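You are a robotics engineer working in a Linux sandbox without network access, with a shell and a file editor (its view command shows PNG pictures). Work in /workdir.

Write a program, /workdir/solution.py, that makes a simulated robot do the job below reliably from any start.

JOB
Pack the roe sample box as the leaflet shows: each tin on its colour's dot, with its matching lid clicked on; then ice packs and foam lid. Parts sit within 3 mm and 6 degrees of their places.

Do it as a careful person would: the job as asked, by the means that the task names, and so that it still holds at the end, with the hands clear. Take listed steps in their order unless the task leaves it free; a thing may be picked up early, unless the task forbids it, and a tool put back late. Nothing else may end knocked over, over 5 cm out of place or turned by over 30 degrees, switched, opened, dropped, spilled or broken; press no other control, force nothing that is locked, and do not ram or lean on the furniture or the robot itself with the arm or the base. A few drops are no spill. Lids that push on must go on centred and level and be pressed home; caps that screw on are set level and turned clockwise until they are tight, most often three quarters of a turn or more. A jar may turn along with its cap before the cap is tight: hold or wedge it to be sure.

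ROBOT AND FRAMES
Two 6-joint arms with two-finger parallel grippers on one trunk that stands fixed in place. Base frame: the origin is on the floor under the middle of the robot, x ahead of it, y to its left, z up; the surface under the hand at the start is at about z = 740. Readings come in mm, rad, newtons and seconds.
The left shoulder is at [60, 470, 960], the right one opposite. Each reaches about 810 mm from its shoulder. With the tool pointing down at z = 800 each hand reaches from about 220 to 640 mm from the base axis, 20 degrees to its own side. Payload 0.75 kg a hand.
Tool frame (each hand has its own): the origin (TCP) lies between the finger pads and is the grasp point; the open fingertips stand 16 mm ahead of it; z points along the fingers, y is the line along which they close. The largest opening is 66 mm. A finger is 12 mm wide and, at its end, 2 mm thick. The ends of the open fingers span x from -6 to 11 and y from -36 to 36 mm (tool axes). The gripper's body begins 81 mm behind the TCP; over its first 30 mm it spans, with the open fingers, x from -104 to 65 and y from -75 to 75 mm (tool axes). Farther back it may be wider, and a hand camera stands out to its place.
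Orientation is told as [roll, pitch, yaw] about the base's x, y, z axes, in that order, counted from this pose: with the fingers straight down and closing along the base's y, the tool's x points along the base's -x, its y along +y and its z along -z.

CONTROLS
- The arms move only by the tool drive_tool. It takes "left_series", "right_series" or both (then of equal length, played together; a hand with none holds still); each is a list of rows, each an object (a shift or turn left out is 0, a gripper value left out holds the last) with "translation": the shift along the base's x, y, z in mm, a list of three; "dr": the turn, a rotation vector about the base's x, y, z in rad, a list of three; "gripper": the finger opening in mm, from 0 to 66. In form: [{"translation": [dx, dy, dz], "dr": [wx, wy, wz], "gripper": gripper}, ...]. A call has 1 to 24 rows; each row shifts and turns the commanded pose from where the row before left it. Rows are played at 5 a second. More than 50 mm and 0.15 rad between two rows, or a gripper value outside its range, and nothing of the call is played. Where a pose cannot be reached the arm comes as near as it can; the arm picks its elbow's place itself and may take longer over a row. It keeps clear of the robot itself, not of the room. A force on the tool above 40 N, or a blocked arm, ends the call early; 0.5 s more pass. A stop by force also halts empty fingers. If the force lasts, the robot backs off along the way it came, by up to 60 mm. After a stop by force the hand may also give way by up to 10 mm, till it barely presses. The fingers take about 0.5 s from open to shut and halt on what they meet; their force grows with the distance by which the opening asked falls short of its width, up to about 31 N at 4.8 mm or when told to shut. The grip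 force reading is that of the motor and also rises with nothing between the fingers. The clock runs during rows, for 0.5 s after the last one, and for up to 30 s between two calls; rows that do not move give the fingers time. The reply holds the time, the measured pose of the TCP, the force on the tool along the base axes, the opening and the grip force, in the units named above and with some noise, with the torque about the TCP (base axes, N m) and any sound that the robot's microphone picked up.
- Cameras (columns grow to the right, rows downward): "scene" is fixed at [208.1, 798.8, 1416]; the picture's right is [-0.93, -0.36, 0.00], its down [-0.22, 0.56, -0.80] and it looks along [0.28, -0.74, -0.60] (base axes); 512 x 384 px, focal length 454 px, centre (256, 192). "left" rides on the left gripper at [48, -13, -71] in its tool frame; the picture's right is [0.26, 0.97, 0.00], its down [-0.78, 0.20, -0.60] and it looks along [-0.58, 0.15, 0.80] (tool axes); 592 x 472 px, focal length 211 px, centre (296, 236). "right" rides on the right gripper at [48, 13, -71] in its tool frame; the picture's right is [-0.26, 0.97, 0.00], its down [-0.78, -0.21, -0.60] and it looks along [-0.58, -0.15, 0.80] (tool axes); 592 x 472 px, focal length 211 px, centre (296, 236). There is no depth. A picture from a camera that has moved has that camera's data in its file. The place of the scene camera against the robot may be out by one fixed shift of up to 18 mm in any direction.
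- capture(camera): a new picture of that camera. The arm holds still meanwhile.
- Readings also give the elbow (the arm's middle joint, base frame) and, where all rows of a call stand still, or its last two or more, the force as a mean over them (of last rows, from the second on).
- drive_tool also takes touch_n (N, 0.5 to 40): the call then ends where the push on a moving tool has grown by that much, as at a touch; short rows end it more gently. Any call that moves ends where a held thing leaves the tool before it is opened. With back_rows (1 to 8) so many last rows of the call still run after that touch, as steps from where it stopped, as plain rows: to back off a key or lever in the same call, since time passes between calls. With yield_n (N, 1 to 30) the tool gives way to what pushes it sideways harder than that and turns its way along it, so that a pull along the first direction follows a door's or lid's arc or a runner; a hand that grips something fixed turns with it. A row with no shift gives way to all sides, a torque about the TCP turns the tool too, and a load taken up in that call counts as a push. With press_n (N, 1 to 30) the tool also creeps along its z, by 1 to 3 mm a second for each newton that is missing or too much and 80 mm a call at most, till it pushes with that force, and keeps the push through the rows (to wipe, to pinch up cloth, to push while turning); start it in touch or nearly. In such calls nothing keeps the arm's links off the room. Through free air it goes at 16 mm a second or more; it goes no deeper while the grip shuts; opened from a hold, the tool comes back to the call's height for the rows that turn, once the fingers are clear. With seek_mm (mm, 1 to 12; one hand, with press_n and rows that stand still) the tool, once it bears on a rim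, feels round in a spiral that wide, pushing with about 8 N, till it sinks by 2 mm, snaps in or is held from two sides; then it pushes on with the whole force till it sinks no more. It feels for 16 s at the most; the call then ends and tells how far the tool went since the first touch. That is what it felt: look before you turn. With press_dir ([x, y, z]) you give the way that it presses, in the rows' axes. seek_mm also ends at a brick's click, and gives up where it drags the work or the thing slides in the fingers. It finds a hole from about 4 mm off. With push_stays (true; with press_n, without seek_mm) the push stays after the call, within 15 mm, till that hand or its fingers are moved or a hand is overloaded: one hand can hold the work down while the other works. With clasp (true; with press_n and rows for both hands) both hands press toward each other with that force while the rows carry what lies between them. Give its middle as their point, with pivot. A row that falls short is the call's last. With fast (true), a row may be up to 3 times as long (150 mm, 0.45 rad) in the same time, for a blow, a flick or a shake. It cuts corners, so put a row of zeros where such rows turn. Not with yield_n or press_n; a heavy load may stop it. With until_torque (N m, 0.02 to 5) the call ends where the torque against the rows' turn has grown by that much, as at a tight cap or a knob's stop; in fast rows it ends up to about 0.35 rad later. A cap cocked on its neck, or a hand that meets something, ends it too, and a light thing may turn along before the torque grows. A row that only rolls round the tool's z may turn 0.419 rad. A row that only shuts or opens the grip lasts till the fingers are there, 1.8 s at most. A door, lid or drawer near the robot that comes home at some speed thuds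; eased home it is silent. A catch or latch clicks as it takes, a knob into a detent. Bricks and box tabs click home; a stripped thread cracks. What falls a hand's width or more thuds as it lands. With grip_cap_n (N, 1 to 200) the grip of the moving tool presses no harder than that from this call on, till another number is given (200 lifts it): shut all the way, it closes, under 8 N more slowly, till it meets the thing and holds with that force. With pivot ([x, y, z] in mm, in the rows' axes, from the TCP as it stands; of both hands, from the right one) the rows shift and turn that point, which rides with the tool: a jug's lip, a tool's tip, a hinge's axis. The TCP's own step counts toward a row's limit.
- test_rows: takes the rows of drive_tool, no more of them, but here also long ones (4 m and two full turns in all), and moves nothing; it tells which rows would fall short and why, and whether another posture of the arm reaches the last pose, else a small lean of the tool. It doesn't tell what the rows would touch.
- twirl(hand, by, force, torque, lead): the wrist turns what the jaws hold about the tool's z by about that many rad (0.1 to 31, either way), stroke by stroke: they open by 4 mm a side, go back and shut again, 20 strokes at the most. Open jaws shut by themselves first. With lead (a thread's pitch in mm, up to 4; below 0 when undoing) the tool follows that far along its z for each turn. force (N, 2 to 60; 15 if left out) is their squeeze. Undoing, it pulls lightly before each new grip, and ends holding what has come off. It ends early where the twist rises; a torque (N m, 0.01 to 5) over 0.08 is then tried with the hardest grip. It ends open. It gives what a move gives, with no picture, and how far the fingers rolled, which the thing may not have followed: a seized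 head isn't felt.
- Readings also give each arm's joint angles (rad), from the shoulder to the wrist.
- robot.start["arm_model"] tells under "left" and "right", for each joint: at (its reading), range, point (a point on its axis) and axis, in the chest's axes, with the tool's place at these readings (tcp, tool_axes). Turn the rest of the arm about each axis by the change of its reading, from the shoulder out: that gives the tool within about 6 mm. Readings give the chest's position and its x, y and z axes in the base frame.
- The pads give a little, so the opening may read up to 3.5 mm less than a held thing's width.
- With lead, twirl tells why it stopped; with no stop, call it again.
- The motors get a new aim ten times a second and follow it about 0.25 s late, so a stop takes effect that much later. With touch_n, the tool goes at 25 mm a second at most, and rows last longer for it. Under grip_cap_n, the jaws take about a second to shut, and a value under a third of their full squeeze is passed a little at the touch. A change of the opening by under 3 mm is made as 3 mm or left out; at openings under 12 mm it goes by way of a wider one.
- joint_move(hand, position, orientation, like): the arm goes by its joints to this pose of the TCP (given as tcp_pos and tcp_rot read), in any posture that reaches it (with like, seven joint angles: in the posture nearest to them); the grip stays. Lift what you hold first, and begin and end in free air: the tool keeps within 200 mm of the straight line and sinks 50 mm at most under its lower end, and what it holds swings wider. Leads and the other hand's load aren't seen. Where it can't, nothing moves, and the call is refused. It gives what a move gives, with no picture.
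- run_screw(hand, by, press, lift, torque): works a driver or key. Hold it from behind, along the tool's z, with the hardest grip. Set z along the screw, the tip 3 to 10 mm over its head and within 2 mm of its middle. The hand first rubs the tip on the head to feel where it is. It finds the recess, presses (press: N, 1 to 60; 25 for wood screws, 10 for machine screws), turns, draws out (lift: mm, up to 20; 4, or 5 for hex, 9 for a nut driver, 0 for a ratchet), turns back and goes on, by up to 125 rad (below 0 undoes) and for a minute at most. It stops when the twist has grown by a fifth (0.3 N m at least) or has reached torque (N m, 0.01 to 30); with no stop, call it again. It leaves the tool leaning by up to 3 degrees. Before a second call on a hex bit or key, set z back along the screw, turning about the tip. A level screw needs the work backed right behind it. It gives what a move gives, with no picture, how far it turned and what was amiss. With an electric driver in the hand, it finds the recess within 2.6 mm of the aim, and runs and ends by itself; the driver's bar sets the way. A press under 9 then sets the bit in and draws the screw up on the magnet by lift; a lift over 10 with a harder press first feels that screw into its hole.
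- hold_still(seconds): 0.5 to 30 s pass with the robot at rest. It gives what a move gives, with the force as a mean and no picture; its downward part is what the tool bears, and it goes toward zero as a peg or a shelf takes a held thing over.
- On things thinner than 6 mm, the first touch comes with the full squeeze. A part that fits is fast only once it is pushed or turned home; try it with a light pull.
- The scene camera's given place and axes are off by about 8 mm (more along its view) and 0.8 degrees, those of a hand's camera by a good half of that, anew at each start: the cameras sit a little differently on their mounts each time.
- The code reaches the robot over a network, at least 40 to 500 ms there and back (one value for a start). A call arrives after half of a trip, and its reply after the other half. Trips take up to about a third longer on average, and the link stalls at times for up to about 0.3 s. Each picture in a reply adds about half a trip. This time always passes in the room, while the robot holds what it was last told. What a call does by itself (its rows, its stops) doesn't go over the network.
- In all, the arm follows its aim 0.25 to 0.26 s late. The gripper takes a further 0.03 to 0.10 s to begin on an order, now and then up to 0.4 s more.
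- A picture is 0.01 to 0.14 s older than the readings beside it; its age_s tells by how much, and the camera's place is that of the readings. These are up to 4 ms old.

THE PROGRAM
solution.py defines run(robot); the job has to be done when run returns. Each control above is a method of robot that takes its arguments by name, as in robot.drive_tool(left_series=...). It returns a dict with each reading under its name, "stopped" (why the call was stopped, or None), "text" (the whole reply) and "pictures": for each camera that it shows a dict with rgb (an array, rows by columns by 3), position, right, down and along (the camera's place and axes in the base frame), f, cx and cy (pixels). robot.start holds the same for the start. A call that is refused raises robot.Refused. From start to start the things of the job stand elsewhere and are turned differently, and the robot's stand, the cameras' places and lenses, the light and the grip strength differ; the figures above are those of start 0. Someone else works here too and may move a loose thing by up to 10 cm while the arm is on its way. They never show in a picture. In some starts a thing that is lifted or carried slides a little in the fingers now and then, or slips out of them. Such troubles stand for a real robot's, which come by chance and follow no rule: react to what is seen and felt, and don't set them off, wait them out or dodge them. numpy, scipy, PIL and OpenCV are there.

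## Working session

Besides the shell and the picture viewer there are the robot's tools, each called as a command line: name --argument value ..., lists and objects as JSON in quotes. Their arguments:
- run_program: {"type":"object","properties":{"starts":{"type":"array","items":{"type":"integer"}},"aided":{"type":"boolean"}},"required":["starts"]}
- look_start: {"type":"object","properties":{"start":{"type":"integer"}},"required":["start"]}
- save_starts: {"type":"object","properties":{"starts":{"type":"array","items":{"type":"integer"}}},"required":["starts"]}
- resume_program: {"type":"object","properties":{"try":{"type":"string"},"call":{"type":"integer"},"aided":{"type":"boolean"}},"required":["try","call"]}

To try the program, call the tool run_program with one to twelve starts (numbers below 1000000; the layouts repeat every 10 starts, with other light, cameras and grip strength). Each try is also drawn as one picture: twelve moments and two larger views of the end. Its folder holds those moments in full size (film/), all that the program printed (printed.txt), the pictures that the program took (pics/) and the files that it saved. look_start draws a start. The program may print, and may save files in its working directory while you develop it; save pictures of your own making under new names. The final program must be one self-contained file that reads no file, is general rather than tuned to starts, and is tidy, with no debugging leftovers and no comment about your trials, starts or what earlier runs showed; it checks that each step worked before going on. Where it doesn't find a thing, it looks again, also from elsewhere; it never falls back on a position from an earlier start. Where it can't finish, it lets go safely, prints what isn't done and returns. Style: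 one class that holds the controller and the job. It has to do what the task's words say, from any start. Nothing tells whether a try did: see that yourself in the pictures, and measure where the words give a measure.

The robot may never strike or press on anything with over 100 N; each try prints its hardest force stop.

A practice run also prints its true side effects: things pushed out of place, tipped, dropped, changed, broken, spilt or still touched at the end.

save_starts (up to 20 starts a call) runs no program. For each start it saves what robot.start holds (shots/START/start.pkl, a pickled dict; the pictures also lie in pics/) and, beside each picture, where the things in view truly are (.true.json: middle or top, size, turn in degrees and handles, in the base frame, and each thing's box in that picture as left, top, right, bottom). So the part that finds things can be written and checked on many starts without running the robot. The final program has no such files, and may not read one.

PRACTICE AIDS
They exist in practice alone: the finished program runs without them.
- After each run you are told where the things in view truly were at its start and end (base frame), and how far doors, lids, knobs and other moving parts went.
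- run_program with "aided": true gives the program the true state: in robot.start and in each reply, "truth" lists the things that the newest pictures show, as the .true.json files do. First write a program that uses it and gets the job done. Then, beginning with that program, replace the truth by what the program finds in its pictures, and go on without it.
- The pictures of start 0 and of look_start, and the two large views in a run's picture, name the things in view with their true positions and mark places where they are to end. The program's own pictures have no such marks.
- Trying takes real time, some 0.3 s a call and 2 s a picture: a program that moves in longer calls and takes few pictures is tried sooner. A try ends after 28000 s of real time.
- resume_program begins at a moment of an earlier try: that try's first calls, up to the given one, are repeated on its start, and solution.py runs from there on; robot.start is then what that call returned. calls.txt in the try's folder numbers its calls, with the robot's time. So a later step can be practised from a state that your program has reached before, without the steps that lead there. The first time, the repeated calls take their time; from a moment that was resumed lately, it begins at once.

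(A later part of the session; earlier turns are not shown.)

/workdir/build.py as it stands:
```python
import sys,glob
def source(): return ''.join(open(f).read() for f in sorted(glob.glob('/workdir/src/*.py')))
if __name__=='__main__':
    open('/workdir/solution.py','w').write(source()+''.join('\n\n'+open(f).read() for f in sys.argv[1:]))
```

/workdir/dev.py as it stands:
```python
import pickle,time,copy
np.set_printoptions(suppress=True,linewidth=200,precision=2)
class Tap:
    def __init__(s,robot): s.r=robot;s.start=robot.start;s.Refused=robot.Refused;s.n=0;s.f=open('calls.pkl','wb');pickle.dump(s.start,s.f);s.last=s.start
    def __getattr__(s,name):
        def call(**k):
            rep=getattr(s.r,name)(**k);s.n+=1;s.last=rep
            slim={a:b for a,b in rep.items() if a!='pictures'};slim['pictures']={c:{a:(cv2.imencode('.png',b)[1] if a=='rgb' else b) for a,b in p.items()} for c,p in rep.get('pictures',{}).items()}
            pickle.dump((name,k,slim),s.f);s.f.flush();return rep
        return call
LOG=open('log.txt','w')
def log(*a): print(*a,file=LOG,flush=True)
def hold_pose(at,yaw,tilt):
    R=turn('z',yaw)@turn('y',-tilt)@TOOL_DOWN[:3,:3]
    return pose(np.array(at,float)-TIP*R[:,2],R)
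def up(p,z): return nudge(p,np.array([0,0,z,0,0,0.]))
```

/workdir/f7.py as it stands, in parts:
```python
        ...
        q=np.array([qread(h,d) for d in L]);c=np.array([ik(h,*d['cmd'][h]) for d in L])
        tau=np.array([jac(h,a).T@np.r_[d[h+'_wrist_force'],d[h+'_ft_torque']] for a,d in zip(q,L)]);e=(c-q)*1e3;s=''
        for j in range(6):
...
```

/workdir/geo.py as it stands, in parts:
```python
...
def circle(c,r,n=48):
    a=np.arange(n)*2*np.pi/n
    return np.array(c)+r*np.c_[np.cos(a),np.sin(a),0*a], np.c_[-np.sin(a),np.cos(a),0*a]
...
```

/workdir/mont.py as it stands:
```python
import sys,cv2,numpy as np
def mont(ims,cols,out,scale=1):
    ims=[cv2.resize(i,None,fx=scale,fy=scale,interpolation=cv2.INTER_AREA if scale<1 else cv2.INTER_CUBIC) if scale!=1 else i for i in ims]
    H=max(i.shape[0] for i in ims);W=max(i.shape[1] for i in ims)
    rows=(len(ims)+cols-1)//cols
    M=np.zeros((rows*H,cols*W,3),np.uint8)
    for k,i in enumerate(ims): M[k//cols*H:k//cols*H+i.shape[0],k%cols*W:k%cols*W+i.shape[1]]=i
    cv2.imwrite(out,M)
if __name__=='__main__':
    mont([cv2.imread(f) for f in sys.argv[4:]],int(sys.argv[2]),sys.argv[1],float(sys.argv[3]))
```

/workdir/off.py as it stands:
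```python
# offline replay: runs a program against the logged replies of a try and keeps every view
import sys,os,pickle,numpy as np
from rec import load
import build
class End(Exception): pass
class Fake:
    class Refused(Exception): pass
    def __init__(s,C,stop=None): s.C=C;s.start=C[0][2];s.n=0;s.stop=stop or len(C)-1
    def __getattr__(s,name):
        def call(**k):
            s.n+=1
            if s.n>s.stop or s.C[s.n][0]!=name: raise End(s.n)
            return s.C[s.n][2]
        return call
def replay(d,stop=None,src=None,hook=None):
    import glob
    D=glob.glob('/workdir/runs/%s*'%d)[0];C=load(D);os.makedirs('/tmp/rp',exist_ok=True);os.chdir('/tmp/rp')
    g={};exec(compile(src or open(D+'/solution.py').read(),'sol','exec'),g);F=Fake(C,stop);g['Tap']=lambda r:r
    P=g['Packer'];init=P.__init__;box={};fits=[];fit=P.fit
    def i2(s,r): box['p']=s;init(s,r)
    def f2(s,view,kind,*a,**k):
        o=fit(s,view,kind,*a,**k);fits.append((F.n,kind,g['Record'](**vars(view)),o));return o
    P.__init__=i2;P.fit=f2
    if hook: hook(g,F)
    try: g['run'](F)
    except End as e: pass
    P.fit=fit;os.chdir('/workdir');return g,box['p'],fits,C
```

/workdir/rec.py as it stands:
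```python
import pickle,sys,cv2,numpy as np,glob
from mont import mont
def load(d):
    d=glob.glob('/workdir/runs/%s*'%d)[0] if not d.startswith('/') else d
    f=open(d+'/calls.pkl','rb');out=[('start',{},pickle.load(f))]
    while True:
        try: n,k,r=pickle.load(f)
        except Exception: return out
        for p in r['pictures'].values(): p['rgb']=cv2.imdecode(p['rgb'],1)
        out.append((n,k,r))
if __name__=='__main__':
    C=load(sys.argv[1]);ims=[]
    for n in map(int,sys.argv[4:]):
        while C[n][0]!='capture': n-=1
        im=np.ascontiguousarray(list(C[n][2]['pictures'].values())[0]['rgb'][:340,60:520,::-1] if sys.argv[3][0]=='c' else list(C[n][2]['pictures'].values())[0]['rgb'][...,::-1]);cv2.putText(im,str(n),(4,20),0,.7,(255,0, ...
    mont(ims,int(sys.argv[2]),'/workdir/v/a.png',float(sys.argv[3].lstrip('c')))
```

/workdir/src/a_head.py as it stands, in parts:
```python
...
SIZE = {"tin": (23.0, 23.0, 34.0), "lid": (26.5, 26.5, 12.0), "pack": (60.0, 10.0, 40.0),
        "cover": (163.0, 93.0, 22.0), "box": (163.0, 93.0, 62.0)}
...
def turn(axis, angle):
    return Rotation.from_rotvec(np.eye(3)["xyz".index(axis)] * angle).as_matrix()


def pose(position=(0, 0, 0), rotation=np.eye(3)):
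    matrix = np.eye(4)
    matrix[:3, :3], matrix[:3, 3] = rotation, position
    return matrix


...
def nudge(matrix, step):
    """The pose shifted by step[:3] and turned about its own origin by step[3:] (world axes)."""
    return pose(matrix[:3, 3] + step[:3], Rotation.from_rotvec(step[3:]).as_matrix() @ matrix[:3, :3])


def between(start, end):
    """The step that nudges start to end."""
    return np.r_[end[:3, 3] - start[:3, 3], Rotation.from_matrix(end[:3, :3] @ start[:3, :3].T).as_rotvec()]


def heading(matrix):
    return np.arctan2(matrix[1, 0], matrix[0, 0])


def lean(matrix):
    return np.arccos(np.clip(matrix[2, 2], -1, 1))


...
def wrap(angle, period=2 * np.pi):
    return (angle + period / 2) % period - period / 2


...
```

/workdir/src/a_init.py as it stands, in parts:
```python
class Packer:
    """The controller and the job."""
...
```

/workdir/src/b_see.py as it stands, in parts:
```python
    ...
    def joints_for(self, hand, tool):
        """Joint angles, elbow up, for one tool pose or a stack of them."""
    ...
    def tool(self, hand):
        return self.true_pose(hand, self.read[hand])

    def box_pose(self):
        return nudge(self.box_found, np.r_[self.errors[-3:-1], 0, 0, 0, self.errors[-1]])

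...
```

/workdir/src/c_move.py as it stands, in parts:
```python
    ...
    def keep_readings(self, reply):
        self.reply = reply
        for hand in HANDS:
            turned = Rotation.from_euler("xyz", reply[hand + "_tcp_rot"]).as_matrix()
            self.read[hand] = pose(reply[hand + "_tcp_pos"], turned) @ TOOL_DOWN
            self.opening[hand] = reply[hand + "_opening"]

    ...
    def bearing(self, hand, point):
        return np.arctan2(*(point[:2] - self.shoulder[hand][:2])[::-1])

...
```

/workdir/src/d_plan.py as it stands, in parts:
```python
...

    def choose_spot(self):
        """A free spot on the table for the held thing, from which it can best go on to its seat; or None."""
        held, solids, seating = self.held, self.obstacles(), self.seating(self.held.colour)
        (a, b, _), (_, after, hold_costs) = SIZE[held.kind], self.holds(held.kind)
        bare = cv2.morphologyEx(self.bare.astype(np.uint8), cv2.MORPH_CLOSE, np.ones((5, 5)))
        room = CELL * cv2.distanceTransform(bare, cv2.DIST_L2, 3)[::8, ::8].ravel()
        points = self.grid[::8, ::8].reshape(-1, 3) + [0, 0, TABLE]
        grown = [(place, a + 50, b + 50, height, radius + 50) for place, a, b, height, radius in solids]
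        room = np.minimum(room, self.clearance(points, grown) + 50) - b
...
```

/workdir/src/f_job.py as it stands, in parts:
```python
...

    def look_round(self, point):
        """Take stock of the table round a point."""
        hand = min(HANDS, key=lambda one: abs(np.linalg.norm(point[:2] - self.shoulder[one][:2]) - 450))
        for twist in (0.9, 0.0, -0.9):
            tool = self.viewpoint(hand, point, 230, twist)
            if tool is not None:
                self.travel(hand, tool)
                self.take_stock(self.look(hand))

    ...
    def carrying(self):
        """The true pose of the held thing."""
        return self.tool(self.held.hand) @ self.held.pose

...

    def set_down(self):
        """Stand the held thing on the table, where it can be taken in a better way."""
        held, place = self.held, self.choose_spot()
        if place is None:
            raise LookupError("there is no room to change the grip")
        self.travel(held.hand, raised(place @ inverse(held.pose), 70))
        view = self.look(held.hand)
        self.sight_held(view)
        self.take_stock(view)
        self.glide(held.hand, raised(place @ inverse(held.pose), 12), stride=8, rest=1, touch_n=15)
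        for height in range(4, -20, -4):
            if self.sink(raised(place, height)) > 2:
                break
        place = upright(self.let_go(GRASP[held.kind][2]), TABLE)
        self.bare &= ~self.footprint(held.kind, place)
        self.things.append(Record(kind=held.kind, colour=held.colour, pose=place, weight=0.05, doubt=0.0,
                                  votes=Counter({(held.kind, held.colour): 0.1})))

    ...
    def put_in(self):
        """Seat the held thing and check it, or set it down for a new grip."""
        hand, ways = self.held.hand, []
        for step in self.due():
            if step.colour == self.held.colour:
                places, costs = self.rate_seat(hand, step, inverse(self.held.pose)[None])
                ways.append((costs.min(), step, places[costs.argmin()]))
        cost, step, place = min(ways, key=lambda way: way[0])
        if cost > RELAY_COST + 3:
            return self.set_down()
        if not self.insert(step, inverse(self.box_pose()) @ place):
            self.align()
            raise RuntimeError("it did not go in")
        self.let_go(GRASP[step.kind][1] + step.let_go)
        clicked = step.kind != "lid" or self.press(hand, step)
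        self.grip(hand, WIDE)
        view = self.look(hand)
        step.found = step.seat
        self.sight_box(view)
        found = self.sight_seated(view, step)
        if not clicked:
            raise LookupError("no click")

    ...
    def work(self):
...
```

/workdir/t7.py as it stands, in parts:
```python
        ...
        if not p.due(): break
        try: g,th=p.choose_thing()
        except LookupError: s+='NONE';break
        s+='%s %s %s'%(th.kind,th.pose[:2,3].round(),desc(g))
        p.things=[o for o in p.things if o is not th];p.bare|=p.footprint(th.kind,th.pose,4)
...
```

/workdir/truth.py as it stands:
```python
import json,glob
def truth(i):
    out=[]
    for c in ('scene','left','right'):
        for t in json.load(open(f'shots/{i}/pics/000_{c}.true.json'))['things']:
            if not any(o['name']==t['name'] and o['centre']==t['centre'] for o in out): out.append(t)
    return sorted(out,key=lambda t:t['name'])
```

```bash
cd /workdir && cat > x4.py <<'EOF'
def instrument(p,r):
    D=[1,1,1,57.3,57.3,57.3];stack=[]
    def wrapm(name,pre=None,post=None):
        f=getattr(p,name)
        def g(*a,**k):
            if pre: log(r.n,name,pre(*a,**k))
            try: o=f(*a,**k)
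            except Exception as e:
                if pre: log(r.n,name,'RAISED',repr(e))
                raise
            if post:
                s=post(o,*a,**k)
                if s is not None: log(r.n,' ',name,s)
            return o
        setattr(p,name,g)
    def F(h): return 'F%s op%.1f %s %s'%(np.array(p.reply[h+'_wrist_force']).round(),p.opening[h],p.reply['stopped'] or '',' '.join(l for l in p.reply['text'].split('\n') if 'heard' in l.lower()))
    def truth_rel(kind,at):
        T=r.last.get('truth')
        if not T: return ''
        T=T['things'] if isinstance(T,dict) else T
        B=[t for t in T if 'sample' in t['name']]
        if not B: return ''
        c=np.array(B[0]['centre'][:2]+[740.]);e=at-p.box_pose()[:3,3]+[0,0,SIZE[kind][2]/2 if kind!='cover' else 22]
        C=[t for t in T if {'tin':'roe tin','lid':'tin lid','pack':'pack','cover':'box lid'}[kind] in t['name']]
        if not C: return ''
        m=min(C,key=lambda t:np.linalg.norm(t['centre']-c-e));return 'est-true %s'%(e-(m['centre']-c)).round(1)
    last={}
    def fitpost(o,view,kind,*a,**k):
        if kind not in last or o.count>last[kind].count: last[kind]=o
    def q(kind):
        o=last.pop(kind,None);return '-' if o is None else '%.2f/%d'%(o.share,o.count)
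    wrapm('fit',post=fitpost);wrapm('look',post=lambda o,*a:last.clear())
    cur={}
    def inspre(step,seat): cur['step']=step;return '%s %s %s'%(step.kind,step.seat[:2,3],p.held.hand)
    def alignpost(o):
        c=p.carrying();s=p.box_pose()@cur['step'].seat;h=p.held.hand;ax=turn('z',p.bearing(h,c[:3,3]))
        return '%s box %s held %s rel(rad,tan,z) %s lean %.1f yaw %.1f inhand %s %s'%(o,q('box'),q(p.held.kind),((c-s)[:3,3]@ax).round(1),np.degrees(lean(c)),np.degrees(wrap(heading(c)-heading(s),np.pi)),p.held.pose[:3,3].round(1),truth_rel(p.held.kind,c[:3,3]))
    wrapm('insert',inspre,lambda o,*a:o);wrapm('align',post=alignpost)
    wrapm('sink',post=lambda o,g:'%s %s'%((between(g,p.carrying())*D).round(1),F(p.held.hand)))
    wrapm('choose_thing',post=lambda o:'%s %s %s %s cost %.1f tilt %.0f'%(o[1].kind,o[1].colour,o[1].pose[:2,3].round(),o[0].hand,o[0].cost,np.degrees(np.arccos(-o[0].hold[2,2]*.999999))))
    wrapm('pick',lambda:'',lambda o:'held %s op %.1f'%(p.held.pose[:3,3].round(1),p.opening[p.held.hand]))
    wrapm('learn',post=lambda o,v,f:'%s %.2f/%d/%.2f sur %.1f step %s'%(f.kind,f.share,f.count,f.shown,f.surprise,(f.step*D).round(1)) if hasattr(f,'kind') else None)
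    wrapm('settle',post=lambda o,h,g,**k:'%s %s'%(o,(between(g,p.tool(h))*D).round(1)))
    wrapm('set_down',lambda:'');wrapm('choose_spot',post=lambda o:None if o is None else o[:2,3])
    wrapm('press',lambda h,s:cur.update(press=1) or '',lambda o,*a:cur.update(press=0) or o)
    wrapm('creep',post=lambda o,h,*a,**k:'%s %s'%(((p.tool(h)[:3,3]-(p.box_pose()@cur['step'].seat)[:3,3])).round(1),F(h)) if cur.get('press') else None)
    wrapm('sight_seated',post=lambda o,v,s:'box %s top %s %s %s'%(q('box'),q(s.kind+' top'),None if o is None else (between(s.seat,o)*D).round(1),'' if o is None else truth_rel(s.kind,(p.box_pose()@o)[:3,3])))
    wrapm('recover',lambda t:repr(t));wrapm('look_round',lambda x:x);wrapm('survey',lambda *a:a)
    wrapm('play',post=lambda o,h,*a,**k:F(h) if o or 'heard' in p.reply['text'] else None)
def run(robot):
    import traceback
    r=Tap(robot);p=Packer(r);instrument(p,r)
    try: p.work()
    except Exception as e: log(traceback.format_exc());print(r.n,repr(e))
    print(r.n,'done',sum(s.found is not None for s in p.steps))
EOF
python3 build.py dev.py x4.py && python3 -c "
from rec import load
C=load('009_start4');print([c[2].get('truth') for c in C if c[0]=='capture'][-1])" | cut -c1-700
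```

```text
[{'name': 'orange roe tin', 'centre': [379.0, 84.0, 757.0], 'size': [46.0, 46.0, 34.0], 'yaw': -77.0, 'tilt': 0, 'foot_top_z': [740.0, 774.0]}, {'name': 'orange roe tin', 'centre': [514.0, -76.0, 757.0], 'size': [46.0, 46.0, 34.0], 'yaw': -81.0, 'tilt': 0, 'foot_top_z': [740.0, 774.0]}, {'name': 'black roe tin', 'centre': [590.0, 115.0, 757.0], 'size': [46.0, 46.0, 34.0], 'yaw': -47.0, 'tilt': 0, 'foot_top_z': [740.0, 774.0]}, {'name': 'black roe tin', 'centre': [647.0, -255.0, 757.0], 'size': [46.0, 46.0, 34.0], 'yaw': -20.0, 'tilt': 0, 'foot_top_z': [740.0, 774.0]}, {'name': 'yellow roe tin', 'centre': [281.0, 15.0, 757.0], 'size': [46.0, 46.0, 34.0], 'yaw': 66.0, 'tilt': 0, 'foot_top_z': 
```

run_program --starts '[4,8]' --aided true

```text
start 4: the program ran to its end; ended at 1297 s after 742 calls; force stops 0; side effects: none; picture: runs/010_start4/film.png
truly, at the start (base frame, mm): orange roe tin middle [379.0, 84.0, 757.0], turned -77.0 degrees; orange roe tin middle [514.0, -76.0, 757.0], turned -81.0 degrees; black roe tin middle [590.0, 115.0, 757.0], turned -47.0 degrees; black roe tin middle [647.0, -255.0, 757.0], turned -20.0 degrees; yellow roe tin middle [281.0, 15.0, 757.0], turned 66.0 degrees; yellow roe tin middle [512.0, 206.0, 757.0], turned -132.0 degrees; small ice pack middle [337.0, -241.0, 760.0], turned -93.0 degrees; small ice pack middle [324.0, -401.0, 760.0], turned 39.0 degrees; foam box lid middle [386.0, -681.0, 762.0], turned -80.0 degrees; orange tin lid middle [360.0, 231.0, 746.0], turned 153.0 degrees; orange tin lid middle [276.0, -226.0, 746.0], turned -164.0 degrees; black tin lid middle [575.0, 18.0, 746.0], turned 25.0 degrees; black tin lid middle [291.0, -112.0, 746.0], turned 61.0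 degrees; yellow tin lid middle [243.0, 112.0, 746.0], turned -52.0 degrees; yellow tin lid middle [383.0, -19.0, 746.0], turned 120.0 degrees; foam sample box middle [495.0, -300.0, 771.0], turned -90.0 degrees
truly, at the end (base frame, mm): orange roe tin middle [531.0, -230.0, 771.0], turned -113.0 degrees; orange roe tin middle [460.0, -229.0, 771.0], turned -121.0 degrees; black roe tin middle [461.0, -300.0, 771.0], turned -120.0 degrees; black roe tin middle [647.0, -255.0, 757.0], turned -20.0 degrees; yellow roe tin middle [461.0, -370.0, 771.0], turned 19.0 degrees; yellow roe tin middle [531.0, -370.0, 771.0], turned 138.0 degrees; small ice pack middle [337.0, -241.0, 760.0], turned -93.0 degrees; small ice pack middle [324.0, -401.0, 760.0], turned 39.0 degrees; foam box lid middle [386.0, -681.0, 762.0], turned -80.0 degrees; orange tin lid middle [360.0, 231.0, 746.0], turned 153.0 degrees; orange tin lid middle [276.0, -226.0, 746.0], turned -164.0 degrees; black tin lid middle [575.0, 18.0, 746.0], turned 25.0 degrees; black tin lid middle [291.0, -112.0, 746.0], turned 61.0 degrees; yellow tin lid middle [243.0, 112.0, 746.0], turned -52.0 degrees; yellow tin lid middle [383.0, -19.0, 746.0], turned 120.0 degrees; foam sample box middle [496.0, -300.0, 771.0], turned -90.0 degrees
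742 done 5

start 8: the program ran to its end; ended at 836 s after 788 calls; force stops 0; side effects: rb tin1 is still touched; picture: runs/010_start8/film.png
truly, at the start (base frame, mm): orange roe tin middle [649.0, 222.0, 757.0], turned 165.0 degrees; orange roe tin middle [421.0, 380.0, 757.0], turned -79.0 degrees; black roe tin middle [771.0, 311.0, 757.0], turned 139.0 degrees; black roe tin middle [516.0, 198.0, 757.0], turned -163.0 degrees; yellow roe tin middle [676.0, 299.0, 757.0], turned 73.0 degrees; yellow roe tin middle [373.0, 301.0, 757.0], turned -89.0 degrees; small ice pack middle [274.0, -95.0, 760.0], turned 88.0 degrees; small ice pack middle [367.0, -79.0, 760.0], turned 93.0 degrees; foam box lid middle [526.0, -467.0, 762.0], turned -84.0 degrees; orange tin lid middle [343.0, 142.0, 746.0], turned 123.0 degrees; orange tin lid middle [511.0, 116.0, 746.0], turned -59.0 degrees; black tin lid middle [295.0, 397.0, 746.0], turned 80.0 degrees; black tin lid middle [291.0, 31.0, 746.0], turned 47.0 degrees; yellow tin lid middle [294.0, 226.0, 746.0], turned -83.0 degrees; yellow tin lid middle [560.0, 276.0, 746.0], turned 179.0 degrees; foam sample box middle [495.0, -100.0, 771.0], turned -90.0 degrees
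truly, at the end (base frame, mm): orange roe tin middle [531.0, -30.0, 771.0], turned 137.0 degrees; orange roe tin middle [355.0, 464.0, 989.0], turned -102.0 degrees; black roe tin middle [771.0, 311.0, 757.0], turned 139.0 degrees; black roe tin middle [516.0, 198.0, 757.0], turned -163.0 degrees; yellow roe tin middle [676.0, 299.0, 757.0], turned 73.0 degrees; small ice pack middle [274.0, -95.0, 760.0], turned 88.0 degrees; small ice pack middle [367.0, -79.0, 760.0], turned 93.0 degrees; foam box lid middle [526.0, -467.0, 762.0], turned -84.0 degrees; orange tin lid middle [511.0, 116.0, 746.0], turned -59.0 degrees; black tin lid middle [295.0, 397.0, 746.0], turned 80.0 degrees; black tin lid middle [291.0, 31.0, 746.0], turned 47.0 degrees
788 done 1
```

```bash
cd /workdir; head -75 runs/010_start4/log.txt | cut -c1-170; grep -c . runs/010_start4/log.txt; grep recover runs/010_start*/log.txt | cut -d' ' -f3- | sort | uniq -c
```

```text
0 survey ()
79 pick 
79   choose_thing tin yellow [283.  14.] right cost 1.4 tilt 0
84   learn tin 0.68/77/1.00 sur 1.3 step [-0.3  0.5  1.4  0.3 -0.1  0.4]
86   learn tin 0.77/86/1.00 sur 1.1 step [ 0.3  0.1  0.   0.4 -0.1 -0.4]
88   learn tin 0.74/82/1.00 sur 1.0 step [-0.1  0.1 -0.2  0.3 -0.2  1.7]
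89   settle True [ 0.1  0.9  0.8  0.3  0.  -0.1]
90   pick held [ 0.9 -0.  38.3] op 44.7
90 insert tin [ 70. -35.] right
93   align True box 0.98/348 held 0.87/82 rel(rad,tan,z) [14.6 14.  61.9] lean 0.7 yaw -75.1 inhand [-0.2 -0.1 38.2] est-true [ 0.  -0.5  0.6]
95   align True box 0.98/306 held 0.85/80 rel(rad,tan,z) [ 8.4  7.1 40.4] lean 0.2 yaw -75.1 inhand [-0.1 -0.1 38.3] est-true [0.1 0.1 1.1]
96   sink [ 0.1  1.2 -0.3  0.   0.3 -0.2] F[1. 0. 4.] op44.7  
97   sink [ 0.4  0.1  0.6  0.   0.3 -0. ] F[2. 1. 3.] op44.7  
98   sink [ 0.4 -0.   0.5  0.   0.3 -0.2] F[2. 1. 5.] op44.7  
99   align True box 0.95/270 held 0.87/81 rel(rad,tan,z) [ 2.6  2.9 22.7] lean 0.4 yaw -75.1 inhand [ 0.   0.  37.8] est-true [-0.3  0.5  1.4]
100   sink [ 0.6  0.7  0.3  0.2  0.4 -0.2] F[3. 1. 3.] op44.7  
101   sink [ 0.4 -0.4 -0.2  0.2  0.4 -0.2] F[2. 0. 4.] op44.7  
102   sink [-0.2  0.1 -0.7  0.2  0.5 -0.2] F[2. 1. 4.] op44.7  
103   align True box 0.87/214 held 0.83/76 rel(rad,tan,z) [-0.7  0.4 11.5] lean 0.4 yaw -75.2 inhand [-0.   0.1 37.8] est-true [-0.9  0.3  1.2]
104   sink [-0.  -0.6  0.9  0.2  0.3 -0.2] F[0. 0. 4.] op44.7  
105   sink [ 0.8 -0.4  2.7  0.3  0.1 -0.2] F[1. 0. 9.] op44.7  
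105   insert True
109   sight_seated box 0.98/360 top 0.74/58 [ 0.5 -0.3  2.1  0.1  0.4  0. ] est-true [-1.4 -0.4  2.8]
109 pick 
109   choose_thing tin orange [515. -77.] right cost 1.8 tilt 10
112   learn tin 0.71/81/1.00 sur 1.3 step [-0.4 -0.4 -0.2  0.5  0.  -0.6]
113   play F[-0. -0. -3.] op65.8 stopped in row 3 (right hand): the force on the tool changed by as much as was asked; the commanded pose now lies on the row's line, as f
113 pick RAISED RuntimeError('the fingers met something')
113 recover RuntimeError('the fingers met something')
113 pick 
113   choose_thing tin orange [515. -78.] right cost 1.8 tilt 5
116   learn tin 0.68/77/1.00 sur 1.3 step [ 0.1  0.3  0.1  0.5 -0.1  0.9]
118   learn tin 0.71/80/1.00 sur 1.1 step [-0.   0.4 -0.1  0.4 -0.1 -0.6]
119   play F[ 5.  4. -1.] op65.8 stopped in row 5 (right hand): the force on the tool changed by as much as was asked; the commanded pose now lies on the row's line, as f
119 pick RAISED RuntimeError('the fingers met something')
119 recover RuntimeError('the fingers met something')
119 pick 
119   choose_thing tin orange [515. -77.] right cost 1.8 tilt 5
122   learn tin 0.73/83/1.00 sur 1.3 step [ 0.  -0.5  0.1  0.5 -0.1 -0.1]
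123   play F[ 3.  4. -2.] op65.8 stopped in row 2 (right hand): the force on the tool changed by as much as was asked; the commanded pose now lies on the row's line, as f
123 pick RAISED RuntimeError('the fingers met something')
123 recover RuntimeError('the fingers met something')
123 pick 
123   choose_thing tin orange [515. -78.] right cost 1.8 tilt 5
126   learn tin 0.78/88/1.00 sur 1.0 step [-0.2  0.  -0.1  0.4 -0.1  0.3]
127   play F[-16. -14.  -1.] op65.8 stopped in row 4 (right hand): the force on the tool changed by as much as was asked; the commanded pose now lies on the row's line, a
127 pick RAISED RuntimeError('the fingers met something')
127 recover RuntimeError('the fingers met something')
127 pick 
127   choose_thing tin orange [515. -78.] right cost 1.8 tilt 5
130   learn tin 0.73/82/1.00 sur 1.1 step [ 0.3  0.2 -0.2  0.4 -0.   0.3]
131   play F[-2. -1. -2.] op65.8 stopped in row 2 (right hand): the force on the tool changed by as much as was asked; the commanded pose now lies on the row's line, as f
131 pick RAISED RuntimeError('the fingers met something')
131 recover RuntimeError('the fingers met something')
131 pick 
131   choose_thing tin orange [515. -78.] right cost 1.8 tilt 5
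134   learn tin 0.73/82/1.00 sur 0.9 step [-0.1 -0.   0.1  0.3 -0.   0.6]
135   play F[-12. -10.  -2.] op65.8 stopped in row 2 (right hand): the force on the tool changed by as much as was asked; the commanded pose now lies on the row's line, a
135 pick RAISED RuntimeError('the fingers met something')
135 recover RuntimeError('the fingers met something')
135 pick 
135   choose_thing tin orange [515. -78.] right cost 1.8 tilt 5
139   learn tin 0.73/83/1.00 sur 0.9 step [-0.   0.   0.2  0.3 -0.   0.3]
141   learn tin 0.76/86/1.00 sur 0.8 step [-0.2  0.4 -0.4  0.2 -0.1  0.3]
142   play F[ 8.  6. -0.] op65.8 stopped in row 5 (right hand): the force on the tool changed by as much as was asked; the commanded pose now lies on the row's line, as f
142 pick RAISED RuntimeError('the fingers met something')
142 recover RuntimeError('the fingers met something')
142 pick 
142   choose_thing tin orange [515. -78.] right cost 1.8 tilt 5
145   learn tin 0.71/80/1.00 sur 1.0 step [ 0.5 -0.  -0.2  0.4  0.   0.6]
147   learn tin 0.76/87/1.00 sur 0.8 step [-0.2  0.2  0.   0.3 -0.1  0.4]
148   play F[-1. -1. -1.] op65.8 stopped in row 2 (right hand): the force on the tool changed by as much as was asked; the commanded pose now lies on the row's line, as f
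148 pick RAISED RuntimeError('the fingers met something')
148 recover RuntimeError('the fingers met something')
148 pick 
465
      7 RuntimeError("the left arm was stopped: stopped in row 2 (left hand): the force on the tool changed by as much as was asked; the commanded pose now lies on the row's line, as far along as the tool got")
      8 RuntimeError("the left arm was stopped: stopped in row 3 (left hand): the force on the tool changed by as much as was asked; the commanded pose now lies on the row's line, as far along as the tool got")
      1 RuntimeError("the left arm was stopped: stopped in row 4 (left hand): the force on the tool changed by as much as was asked; the commanded pose now lies on the row's line, as far along as the tool got")
      3 RuntimeError("the right arm was stopped: stopped in row 2 (right hand): the force on the tool changed by as much as was asked; the commanded pose now lies on the row's line, as far along as the tool got")
     43 RuntimeError('it did not go in')
      7 RuntimeError('it was not where it had been seen')
      1 RuntimeError('the fingers did not get round it')
     42 RuntimeError('the fingers met something')
```

```bash
cd /workdir && grep -v -E "pick $|RAISED|recover|play F" runs/010_start8/log.txt | cut -c1-170 | awk '/insert tin/{n++} n>=1 && n<=3' | grep -v learn | head -60; echo; grep -B3 "not where" runs/010_start4/log.txt | cut -c1-150 | head -30
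```

```text
86 insert tin [-70.  35.] left
88 insert tin [-70.  35.] left
91   align True box 0.90/361 held 0.85/77 rel(rad,tan,z) [  9.5 -15.1  56.1] lean 0.8 yaw 44.7 inhand [10.9 -0.1 32.3] est-true [-1.2  1.   0.8]
93   align True box 0.87/280 held 0.89/81 rel(rad,tan,z) [  1.5 -10.3  24.7] lean 1.2 yaw 44.9 inhand [11.  -0.1 32.2] est-true [-1.   1.2  0.4]
94   sink [ 2.3 -0.1  5.6  0.4  0.5  0.3] F[-8.  8. -4.] op44.6  
95   sink [-0.5 -0.3 -2.2  0.5  0.6  0.1] F[ 20. -22.  -4.] op44.6  
96   sink [-0.3 -0.1 -1.   0.6  0.6  0.1] F[ 20. -22.  -5.] op44.6  
97   align True box 0.85/259 held 0.87/80 rel(rad,tan,z) [ 1.2 -4.  21.4] lean 1.0 yaw 45.0 inhand [11.  -0.  32.3] est-true [-1.6  0.6  0.1]
98   sink [ 1.2 -0.6  3.2  0.5  0.5  0. ] F[ 18. -19.  -4.] op44.6  
99   sink [-0.  -0.3 -0.4  0.5  0.5 -0. ] F[ 18. -20.  -5.] op44.6  
100   sink [-1.4  0.9 -3.2  0.7  0.7  0. ] F[ 18. -20.  -6.] op44.6  
101   align True box 0.88/204 held 0.85/78 rel(rad,tan,z) [-1.5 -0.4  9.1] lean 0.9 yaw 44.9 inhand [10.7 -0.  32.7] est-true [-1.8  1.  -0.2]
102   sink [-0.1  1.2  3.9  0.5  0.7 -0.1] F[ 1. -1. -2.] op44.6  
102   insert False
103   align True box 0.91/206 held 0.85/78 rel(rad,tan,z) [-1.4  0.3  9.6] lean 1.0 yaw 44.7 inhand [10.9 -0.1 32.4] est-true [-1.5  1.6  0.3]
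103 insert tin [-70.  35.] left

304 pick 
304   choose_thing tin black [ 649. -258.] right cost 1.9 tilt 15
307 look_round [ 649.34 -257.86  740.  ]
313 pick RAISED RuntimeError('it was not where it had been seen')
313 recover RuntimeError('it was not where it had been seen')
--
553 pick 
553   choose_thing tin black [ 649. -256.] right cost 1.9 tilt 15
556 look_round [ 648.63 -255.96  740.  ]
562 pick RAISED RuntimeError('it was not where it had been seen')
562 recover RuntimeError('it was not where it had been seen')
--
566 pick 
566   choose_thing tin black [ 649. -256.] right cost 1.9 tilt 15
569 look_round [ 649.16 -256.29  740.  ]
575 pick RAISED RuntimeError('it was not where it had been seen')
575 recover RuntimeError('it was not where it had been seen')
575 pick 
575   choose_thing tin black [ 650. -256.] right cost 1.9 tilt 15
578 look_round [ 650.23 -256.42  740.  ]
584 pick RAISED RuntimeError('it was not where it had been seen')
584 recover RuntimeError('it was not where it had been seen')
--
584 survey (1.0,)
648   choose_thing tin black [ 660. -264.] right cost 1.9 tilt 15
651 look_round [ 659.88 -264.3   740.  ]
657 pick RAISED RuntimeError('it was not where it had been seen')
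657 recover RuntimeError('it was not where it had been seen')
--
657 survey (1.0,)
```

```bash
cd /workdir && cat > t8.py <<'EOF'
from t5 import *
from rec import load
def trace(d,a,b,h):
    C=load(d);p=Packer(Record(start=C[0][2]))
    for n in range(a,b+1):
        name,k,r=C[n]
        if name!='drive_tool' or h+'_series' not in k: continue
        p.keep_readings(C[n-1][2] if h+'_tcp_pos' in C[n-1][2] else C[n-2][2]);R0=p.read[h].copy();g=R0
        for row in k[h+'_series']: g=nudge(g,np.r_[row.get('translation',[0,0,0]),row.get('dr',[0,0,0])])
        p.keep_readings(r);j0=p.joints_for(h,R0)
        print(n,len(k[h+'_series']),'cmd',((p.joints_for(h,g)-j0)*1e3).round(),'got',((p.joints_for(h,p.read[h])-j0)*1e3).round(),'xyz',between(R0,g)[:3].round(1),between(R0,p.read[h])[:3].round(1),'t%.1f'%r['time'],'STOP' if r['stopped'] else '')
    print(p.joints_for(h,p.read[h]))
if __name__=='__main__': trace(sys.argv[1],int(sys.argv[2]),int(sys.argv[3]),sys.argv[4])
EOF
python3 t8.py 010_start8 86 135 left; python3 rec.py 010_start4 3 c0.8 307 556 569
```

```text
86 2 cmd [0. 0. 0. 0. 0. 0.] got [ 1.  2. -0. -5. -5.  7.] xyz [0. 0. 0.] [ 0.4 -0.2 -1. ] t158.5 
87 16 cmd [-431.  155. -644.  -86.  479.  146.] got [-430.  182. -674.  -85.  499.  145.] xyz [-123.1 -271.6   97. ] [-122.7 -270.7   88.6] t162.4 
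88 3 cmd [  6. -38.  90.   6. -82.  -9.] got [  4.  -5.  30.  -3. -23.   2.] xyz [ 4.8  2.8 -1.8] [ 0.9  2.1 -6.2] t163.6 STOP
89 4 cmd [-0.  0. -0. -0.  0.  0.] got [-1.  1. -2.  3.  1. -2.] xyz [-0. -0.  0.] [-0.1 -0.2 -0.1] t165.1 
90 2 cmd [ -2. -14.  54.   3. -54.  -5.] got [  0.   0.  37.  -1. -46.  -0.] xyz [-0.1 -0.9 -6.3] [  0.8  -0.6 -10.3] t166.2 
92 4 cmd [  12.  -33.  124.   -1. -105.    7.] got [   8.  -20.  144.   -1. -118.    6.] xyz [  3.2   8.3 -16. ] [ -1.3   9.4 -31.4] t168.0 
94 2 cmd [  7.  10. -50.  -4.  39.   8.] got [  7.  -1. -45.  -0.  39.   1.] xyz [5.  0.5 8.6] [ 5.7  0.4 14.3] t169.4 
95 2 cmd [  0.  -6.  50.  -1. -45.   1.] got [  0.  -1.  48.  -2. -45.   4.] xyz [ -1.8   2.2 -11.6] [ -2.2   2.  -13.8] t170.5 
96 1 cmd [  3.  -2.  14.  -2. -12.   5.] got [ 3.  1. 10. -1. -9.  3.] xyz [ 0.8  2.1 -2.8] [ 0.6  1.9 -3.8] t171.4 
98 1 cmd [ 4.  5.  0. -3. -5.  5.] got [ 4. -1.  2. -4. -5.  6.] xyz [ 1.7  1.5 -3.1] [2.  1.1 0.4] t172.5 
99 2 cmd [  1.  -3.  28.  -1. -24.   2.] got [  1.  -2.  26.  -1. -24.   1.] xyz [-1.   1.7 -6.2] [-1.   1.5 -6.6] t173.6 
100 1 cmd [  2.  -1.  11.  -1. -10.   3.] got [  1.   0.  18.   1. -13.  -0.] xyz [ 0.3  1.3 -2.6] [-1.   2.1 -5.8] t174.4 
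102 1 cmd [  1.  15. -17.  -0.   2.   1.] got [ 1. -1.  0. -4.  0.  4.] xyz [ 1.3 -0.8 -3.8] [0.3 0.3 0.3] t175.6 
104 7 cmd [ -29.  -11. -198.   22.  199.  -38.] got [ -29.    1. -260.   21.  222.  -33.] xyz [ -5.4 -18.8  66.1] [ -1.5 -23.4  79.8] t178.0 
105 4 cmd [  6. -16. 109.   0. -81.  -3.] got [  5.   2.  69.   1. -47.   0.] xyz [  0.1   6.6 -24.6] [ -0.4   5.8 -23.9] t179.5 STOP
106 4 cmd [ 0.  0. -0. -0.  0.  0.] got [ 1.  1. -3. -2.  2.  1.] xyz [-0. -0.  0.] [ 0.1 -0.1  0.4] t180.9 
107 2 cmd [ -7. -14.  34.   1. -30.  -4.] got [ -9.  -2.  22.   2. -22.  -4.] xyz [-3.4 -3.1 -0.6] [-4.7 -3.9 -5.2] t182.0 
109 5 cmd [ 21. -16. 100.  -9. -85.  14.] got [ 19. -12. 114.  -7. -92.  11.] xyz [  6.3  12.2 -20.7] [  4.3  13.5 -27.9] t184.0 
111 1 cmd [  1.   8. -18.  -0.   9.   1.] got [ 0. -4.  3.  0. -1.  0.] xyz [ 1.2 -0.7  0.3] [0.1 0.1 1.5] t185.1 
112 2 cmd [  2.   6.  11.  -1. -17.   3.] got [  3.   5. -11.  -3.   0.   4.] xyz [ 0.6  1.1 -6.9] [ 2.5 -0.2  1.1] t186.2 
113 3 cmd [  2.  -5.  54.  -2. -49.   3.] got [  1.  -2.  60.  -2. -55.   3.] xyz [ -1.7   3.3 -13. ] [ -2.5   3.6 -17. ] t187.5 
115 1 cmd [ 4.  3. -6. -3.  3.  6.] got [ 4. -0.  1. -3. -0.  6.] xyz [ 2.2  1.4 -0.1] [1.7 1.7 0. ] t188.7 
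116 1 cmd [ 1.  1.  8. -1. -9.  1.] got [ 2. -1.  4. -1. -8.  3.] xyz [-0.1  0.7 -2.8] [ 1.   0.2 -0.2] t189.5 
117 1 cmd [  1.  -3.  25.  -1. -22.   2.] got [  0.   0.  27.   2. -23.  -2.] xyz [-1.   1.7 -5.6] [-1.7  2.5 -8.6] t190.6 
119 1 cmd [  1.  15. -15.  -1.   0.   1.] got [ 1.  0. -3. -3.  1.  4.] xyz [ 1.3 -0.7 -4.4] [ 0.8 -0.1  0.9] t191.7 
121 7 cmd [ -28.   -1. -224.   18.  227.  -32.] got [ -29.   12. -268.   18.  238.  -31.] xyz [ -5.4 -18.5  66.3] [ -2.6 -23.   74.6] t194.1 
122 4 cmd [  8. -18.  97.  -4. -73.   2.] got [  9.  -0.  76.  -4. -55.   6.] xyz [  0.7   6.1 -19.4] [  1.    7.4 -24.8] t195.8 STOP
123 4 cmd [-0.  0. -0. -0.  0.  0.] got [-0.  1. -2.  1.  1. -1.] xyz [-0. -0.  0.] [0.1 0.  0.2] t197.2 
125 5 cmd [  2.   3.  64.  10. -57.   1.] got [ -1.  -2.  76.   8. -69.  -1.] xyz [ -0.5   4.9 -21.7] [ -2.    3.5 -22.2] t199.3 
127 2 cmd [  6.  -0.  18.  -3. -18.   7.] got [  6.  -1.  16.  -1. -18.   4.] xyz [ 1.8  2.9 -5.2] [ 2.7  3.  -3.8] t200.7 
128 2 cmd [  1.  -7.  38.  -1. -31.   1.] got [  2.   1.  46.  -1. -35.   4.] xyz [-1.2  2.2 -7.1] [ -2.3   4.4 -15.3] t201.7 
129 1 cmd [  1.   7. -24.  -1.  18.   2.] got [  1.  -0. -14.  -2.  15.   4.] xyz [ 1.7 -0.7  3.3] [ 0.8 -0.5  4.5] t202.8 
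131 2 cmd [ 5. 11. -3. -3. -8.  6.] got [ 6. -0. -5. -4. -6.  6.] xyz [ 2.3  1.4 -5.7] [4.  0.7 2.8] t204.1 
132 2 cmd [ -1.  -4.  47.   1. -42.  -1.] got [ -0.   1.  33.   0. -35.  -0.] xyz [ -2.7   1.9 -11.2] [ -1.4   1.4 -10. ] t205.2 
133 1 cmd [  1.  -5.  25.  -0. -20.   1.] got [ -0.  -0.  18.   0. -18.  -0.] xyz [-1.   1.6 -4.2] [-1.   0.9 -5.1] t206.1 
135 2 cmd [  2.  11.   0.  -2. -11.   3.] got [  1.  -0.   4.   0. -11.   1.] xyz [ 1.1  0.9 -6.3] [ 1.  -0.3 -0.3] t207.5 
[-0.81  1.07  0.76 -0.    0.79 -0.07]
```

View /workdir/v/a.png

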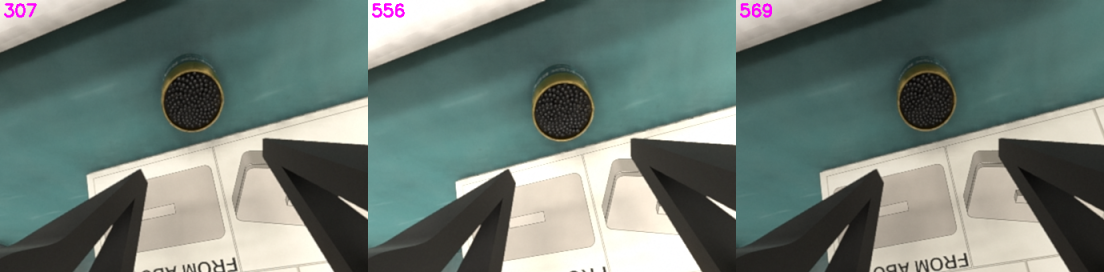

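```bash
cd /workdir && cat > t9.py <<'EOF'
from off import *
import cv2
from mont import mont
np.set_printoptions(suppress=True,linewidth=200,precision=2)
def draw(g,view,o,size=150,scale=4,centre=None):
    im=np.clip(view.rgb[...,::-1],0,255).astype(np.uint8)
    c=(o.pixels.min(0)+o.pixels.max(0))/2 if centre is None else np.array(centre)
    x0,y0=(c-size/2).astype(int);M=np.array([[scale,0,-scale*x0+(scale-1)/2],[0,scale,-scale*y0+(scale-1)/2]],float)
    im=cv2.warpAffine(im,M,(size*scale,)*2,flags=cv2.INTER_CUBIC)
    for p,k in zip(o.pixels,o.good): cv2.circle(im,tuple((M@np.r_[p,1]).round().astype(int).tolist()),1,(0,255,0) if k else (0,0,255),-1)
    return im
if __name__=='__main__':
    d=sys.argv[1];N=list(map(int,sys.argv[5:]));g,p,fits,C=replay(d,max(N)+1,hook=lambda g,F:g.update(instrument=lambda *a:0));ims=[]
    for n in N:
        F=[f for f in fits if f[0]==n and f[1]==sys.argv[2] and hasattr(f[3],'pixels')];f=F[-1] if len(sys.argv[2])<6 and hasattr(F[-1][3],'kind') else max(F,key=lambda f:f[3].count)
        print(n,f[3].share,f[3].shown,f[3].surprise,getattr(f[3],'colour',''));ims.append(draw(g,f[2],f[3],int(sys.argv[3]),int(sys.argv[4])))
    mont(ims,3,'v/a.png',1)
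EOF
sed -n '/ 30[4-7] /p' runs/010_start4/log.txt | head -1; grep -E "capture" runs/010_start4/calls.txt | awk '$1+0>300 && $1+0<310' ; time python3 t9.py 010_start4 tin 110 4 84 88 307
```

```text
304 516.0 s capture
307 521.1 s capture
309 525.6 s capture
309 End(309)
309 done 2
84 0.6814159292035398 1.0 1.3045281262240997 yellow
88 0.7387387387387387 1.0 0.9677479259008203 yellow
307 0.45217391304347826 1.0 1.4752933811831757 black
real	0m48.991s
user	0m47.975s
sys	0m2.246s
```

View /workdir/v/a.png

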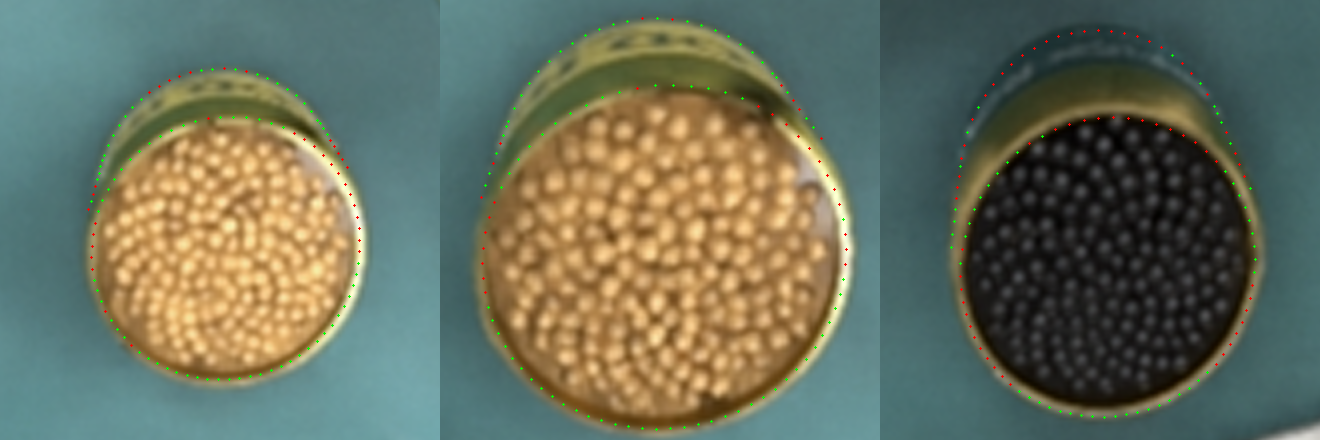

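```bash
cd /workdir && cat > u1.py <<'EOF'
# cache the fits of a try
from off import *
d=sys.argv[1];g,p,fits,C=replay(d,int(sys.argv[2]) if len(sys.argv)>2 else None,hook=lambda g,F:g.update(instrument=lambda *a:0))
out=[]
for n,kind,v,o in fits:
    if kind=='fingers': continue
    out.append((n,kind,dict(hand=v.hand,camera=v.camera,f=v.f,centre=v.centre,opening=v.opening,read=v.read),vars(o)))
pickle.dump((out,p.mount,p.balance),open('/workdir/v/fits_%s.pkl'%d,'wb'))
EOF
(python3 u1.py 010_start4 &  python3 u1.py 010_start8 200; wait); grep -E "choose_thing|insert tin|insert True" runs/010_start4/log.txt | awk '/choose_thing/{c=$4} /insert tin/{print $1,c}' | tr '\n' ';'
```

```text
201 End(201)
201 done 0
Still running in the background as job /tmp/bash_jobs.1000/271d30582309 (pid 2826).
```

```bash
cd /workdir && cat /tmp/bash_jobs.1000/271d30582309/stdout; cat > u2.py <<'EOF'
from t5 import *
from rec import load
class Run:
    def __init__(s,d):
        s.C=load(d)
        try: s.fits,s.mount,s.balance=pickle.load(open('/workdir/v/fits_%s.pkl'%d,'rb'))
        except FileNotFoundError:
            f=open(glob.glob('/workdir/runs/%s*'%d)[0]+'/fits.pkl','rb');s.fits=[]
            while True:
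                try: e=pickle.load(f)
                except Exception: break
                s.fits.append(e[:4]);s.mount,s.balance=e[4:6]
        s.p=Packer(Record(start=s.C[0][2]));s.p.mount=s.mount;s.p.balance=s.balance
    def get(s,n,kind):
        F=[f for f in s.fits if f[0]==n and f[1]==kind];f=max(F,key=lambda f:f[3]['count'])
        v=Record(**f[2]);v.rgb=s.C[n][2]['pictures'][v.hand]['rgb'].astype(np.float32)*s.balance[v.hand];return v,Record(**f[3])
def draw(view,o,size=150,scale=4,dots=True):
    im=np.clip(view.rgb[...,::-1],0,255).astype(np.uint8)
    c=(o.pixels.min(0)+o.pixels.max(0))/2
    x0,y0=(c-size/2).astype(int);M=np.array([[scale,0,-scale*x0+(scale-1)/2],[0,scale,-scale*y0+(scale-1)/2]],float)
    im=cv2.warpAffine(im,M,(int(size*scale),)*2,flags=cv2.INTER_CUBIC)
    if dots:
      for p,k in zip(o.pixels,o.good): cv2.circle(im,tuple((M@np.r_[p,1]).round().astype(int).tolist()),1,(0,255,0) if k else (0,0,255),-1)
    return im
EOF
python3 - <<'EOF'
import pickle
for d in ('010_start4','010_start8'):
    F=pickle.load(open('/workdir/v/fits_%s.pkl'%d,'rb'))[0]
    from collections import Counter
    c=Counter(f[0] for f in F if f[1]=='tin' and 'kind' not in f[3]);print(sorted(c))
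EOF
```

```text
201 End(201)
201 done 0
90 yellow;285 orange;370 orange;418 yellow;466 black;Traceback (most recent call last):
  File "<stdin>", line 3, in <module>
FileNotFoundError: [Errno 2] No such file or directory: '/workdir/v/fits_010_start4.pkl'
```

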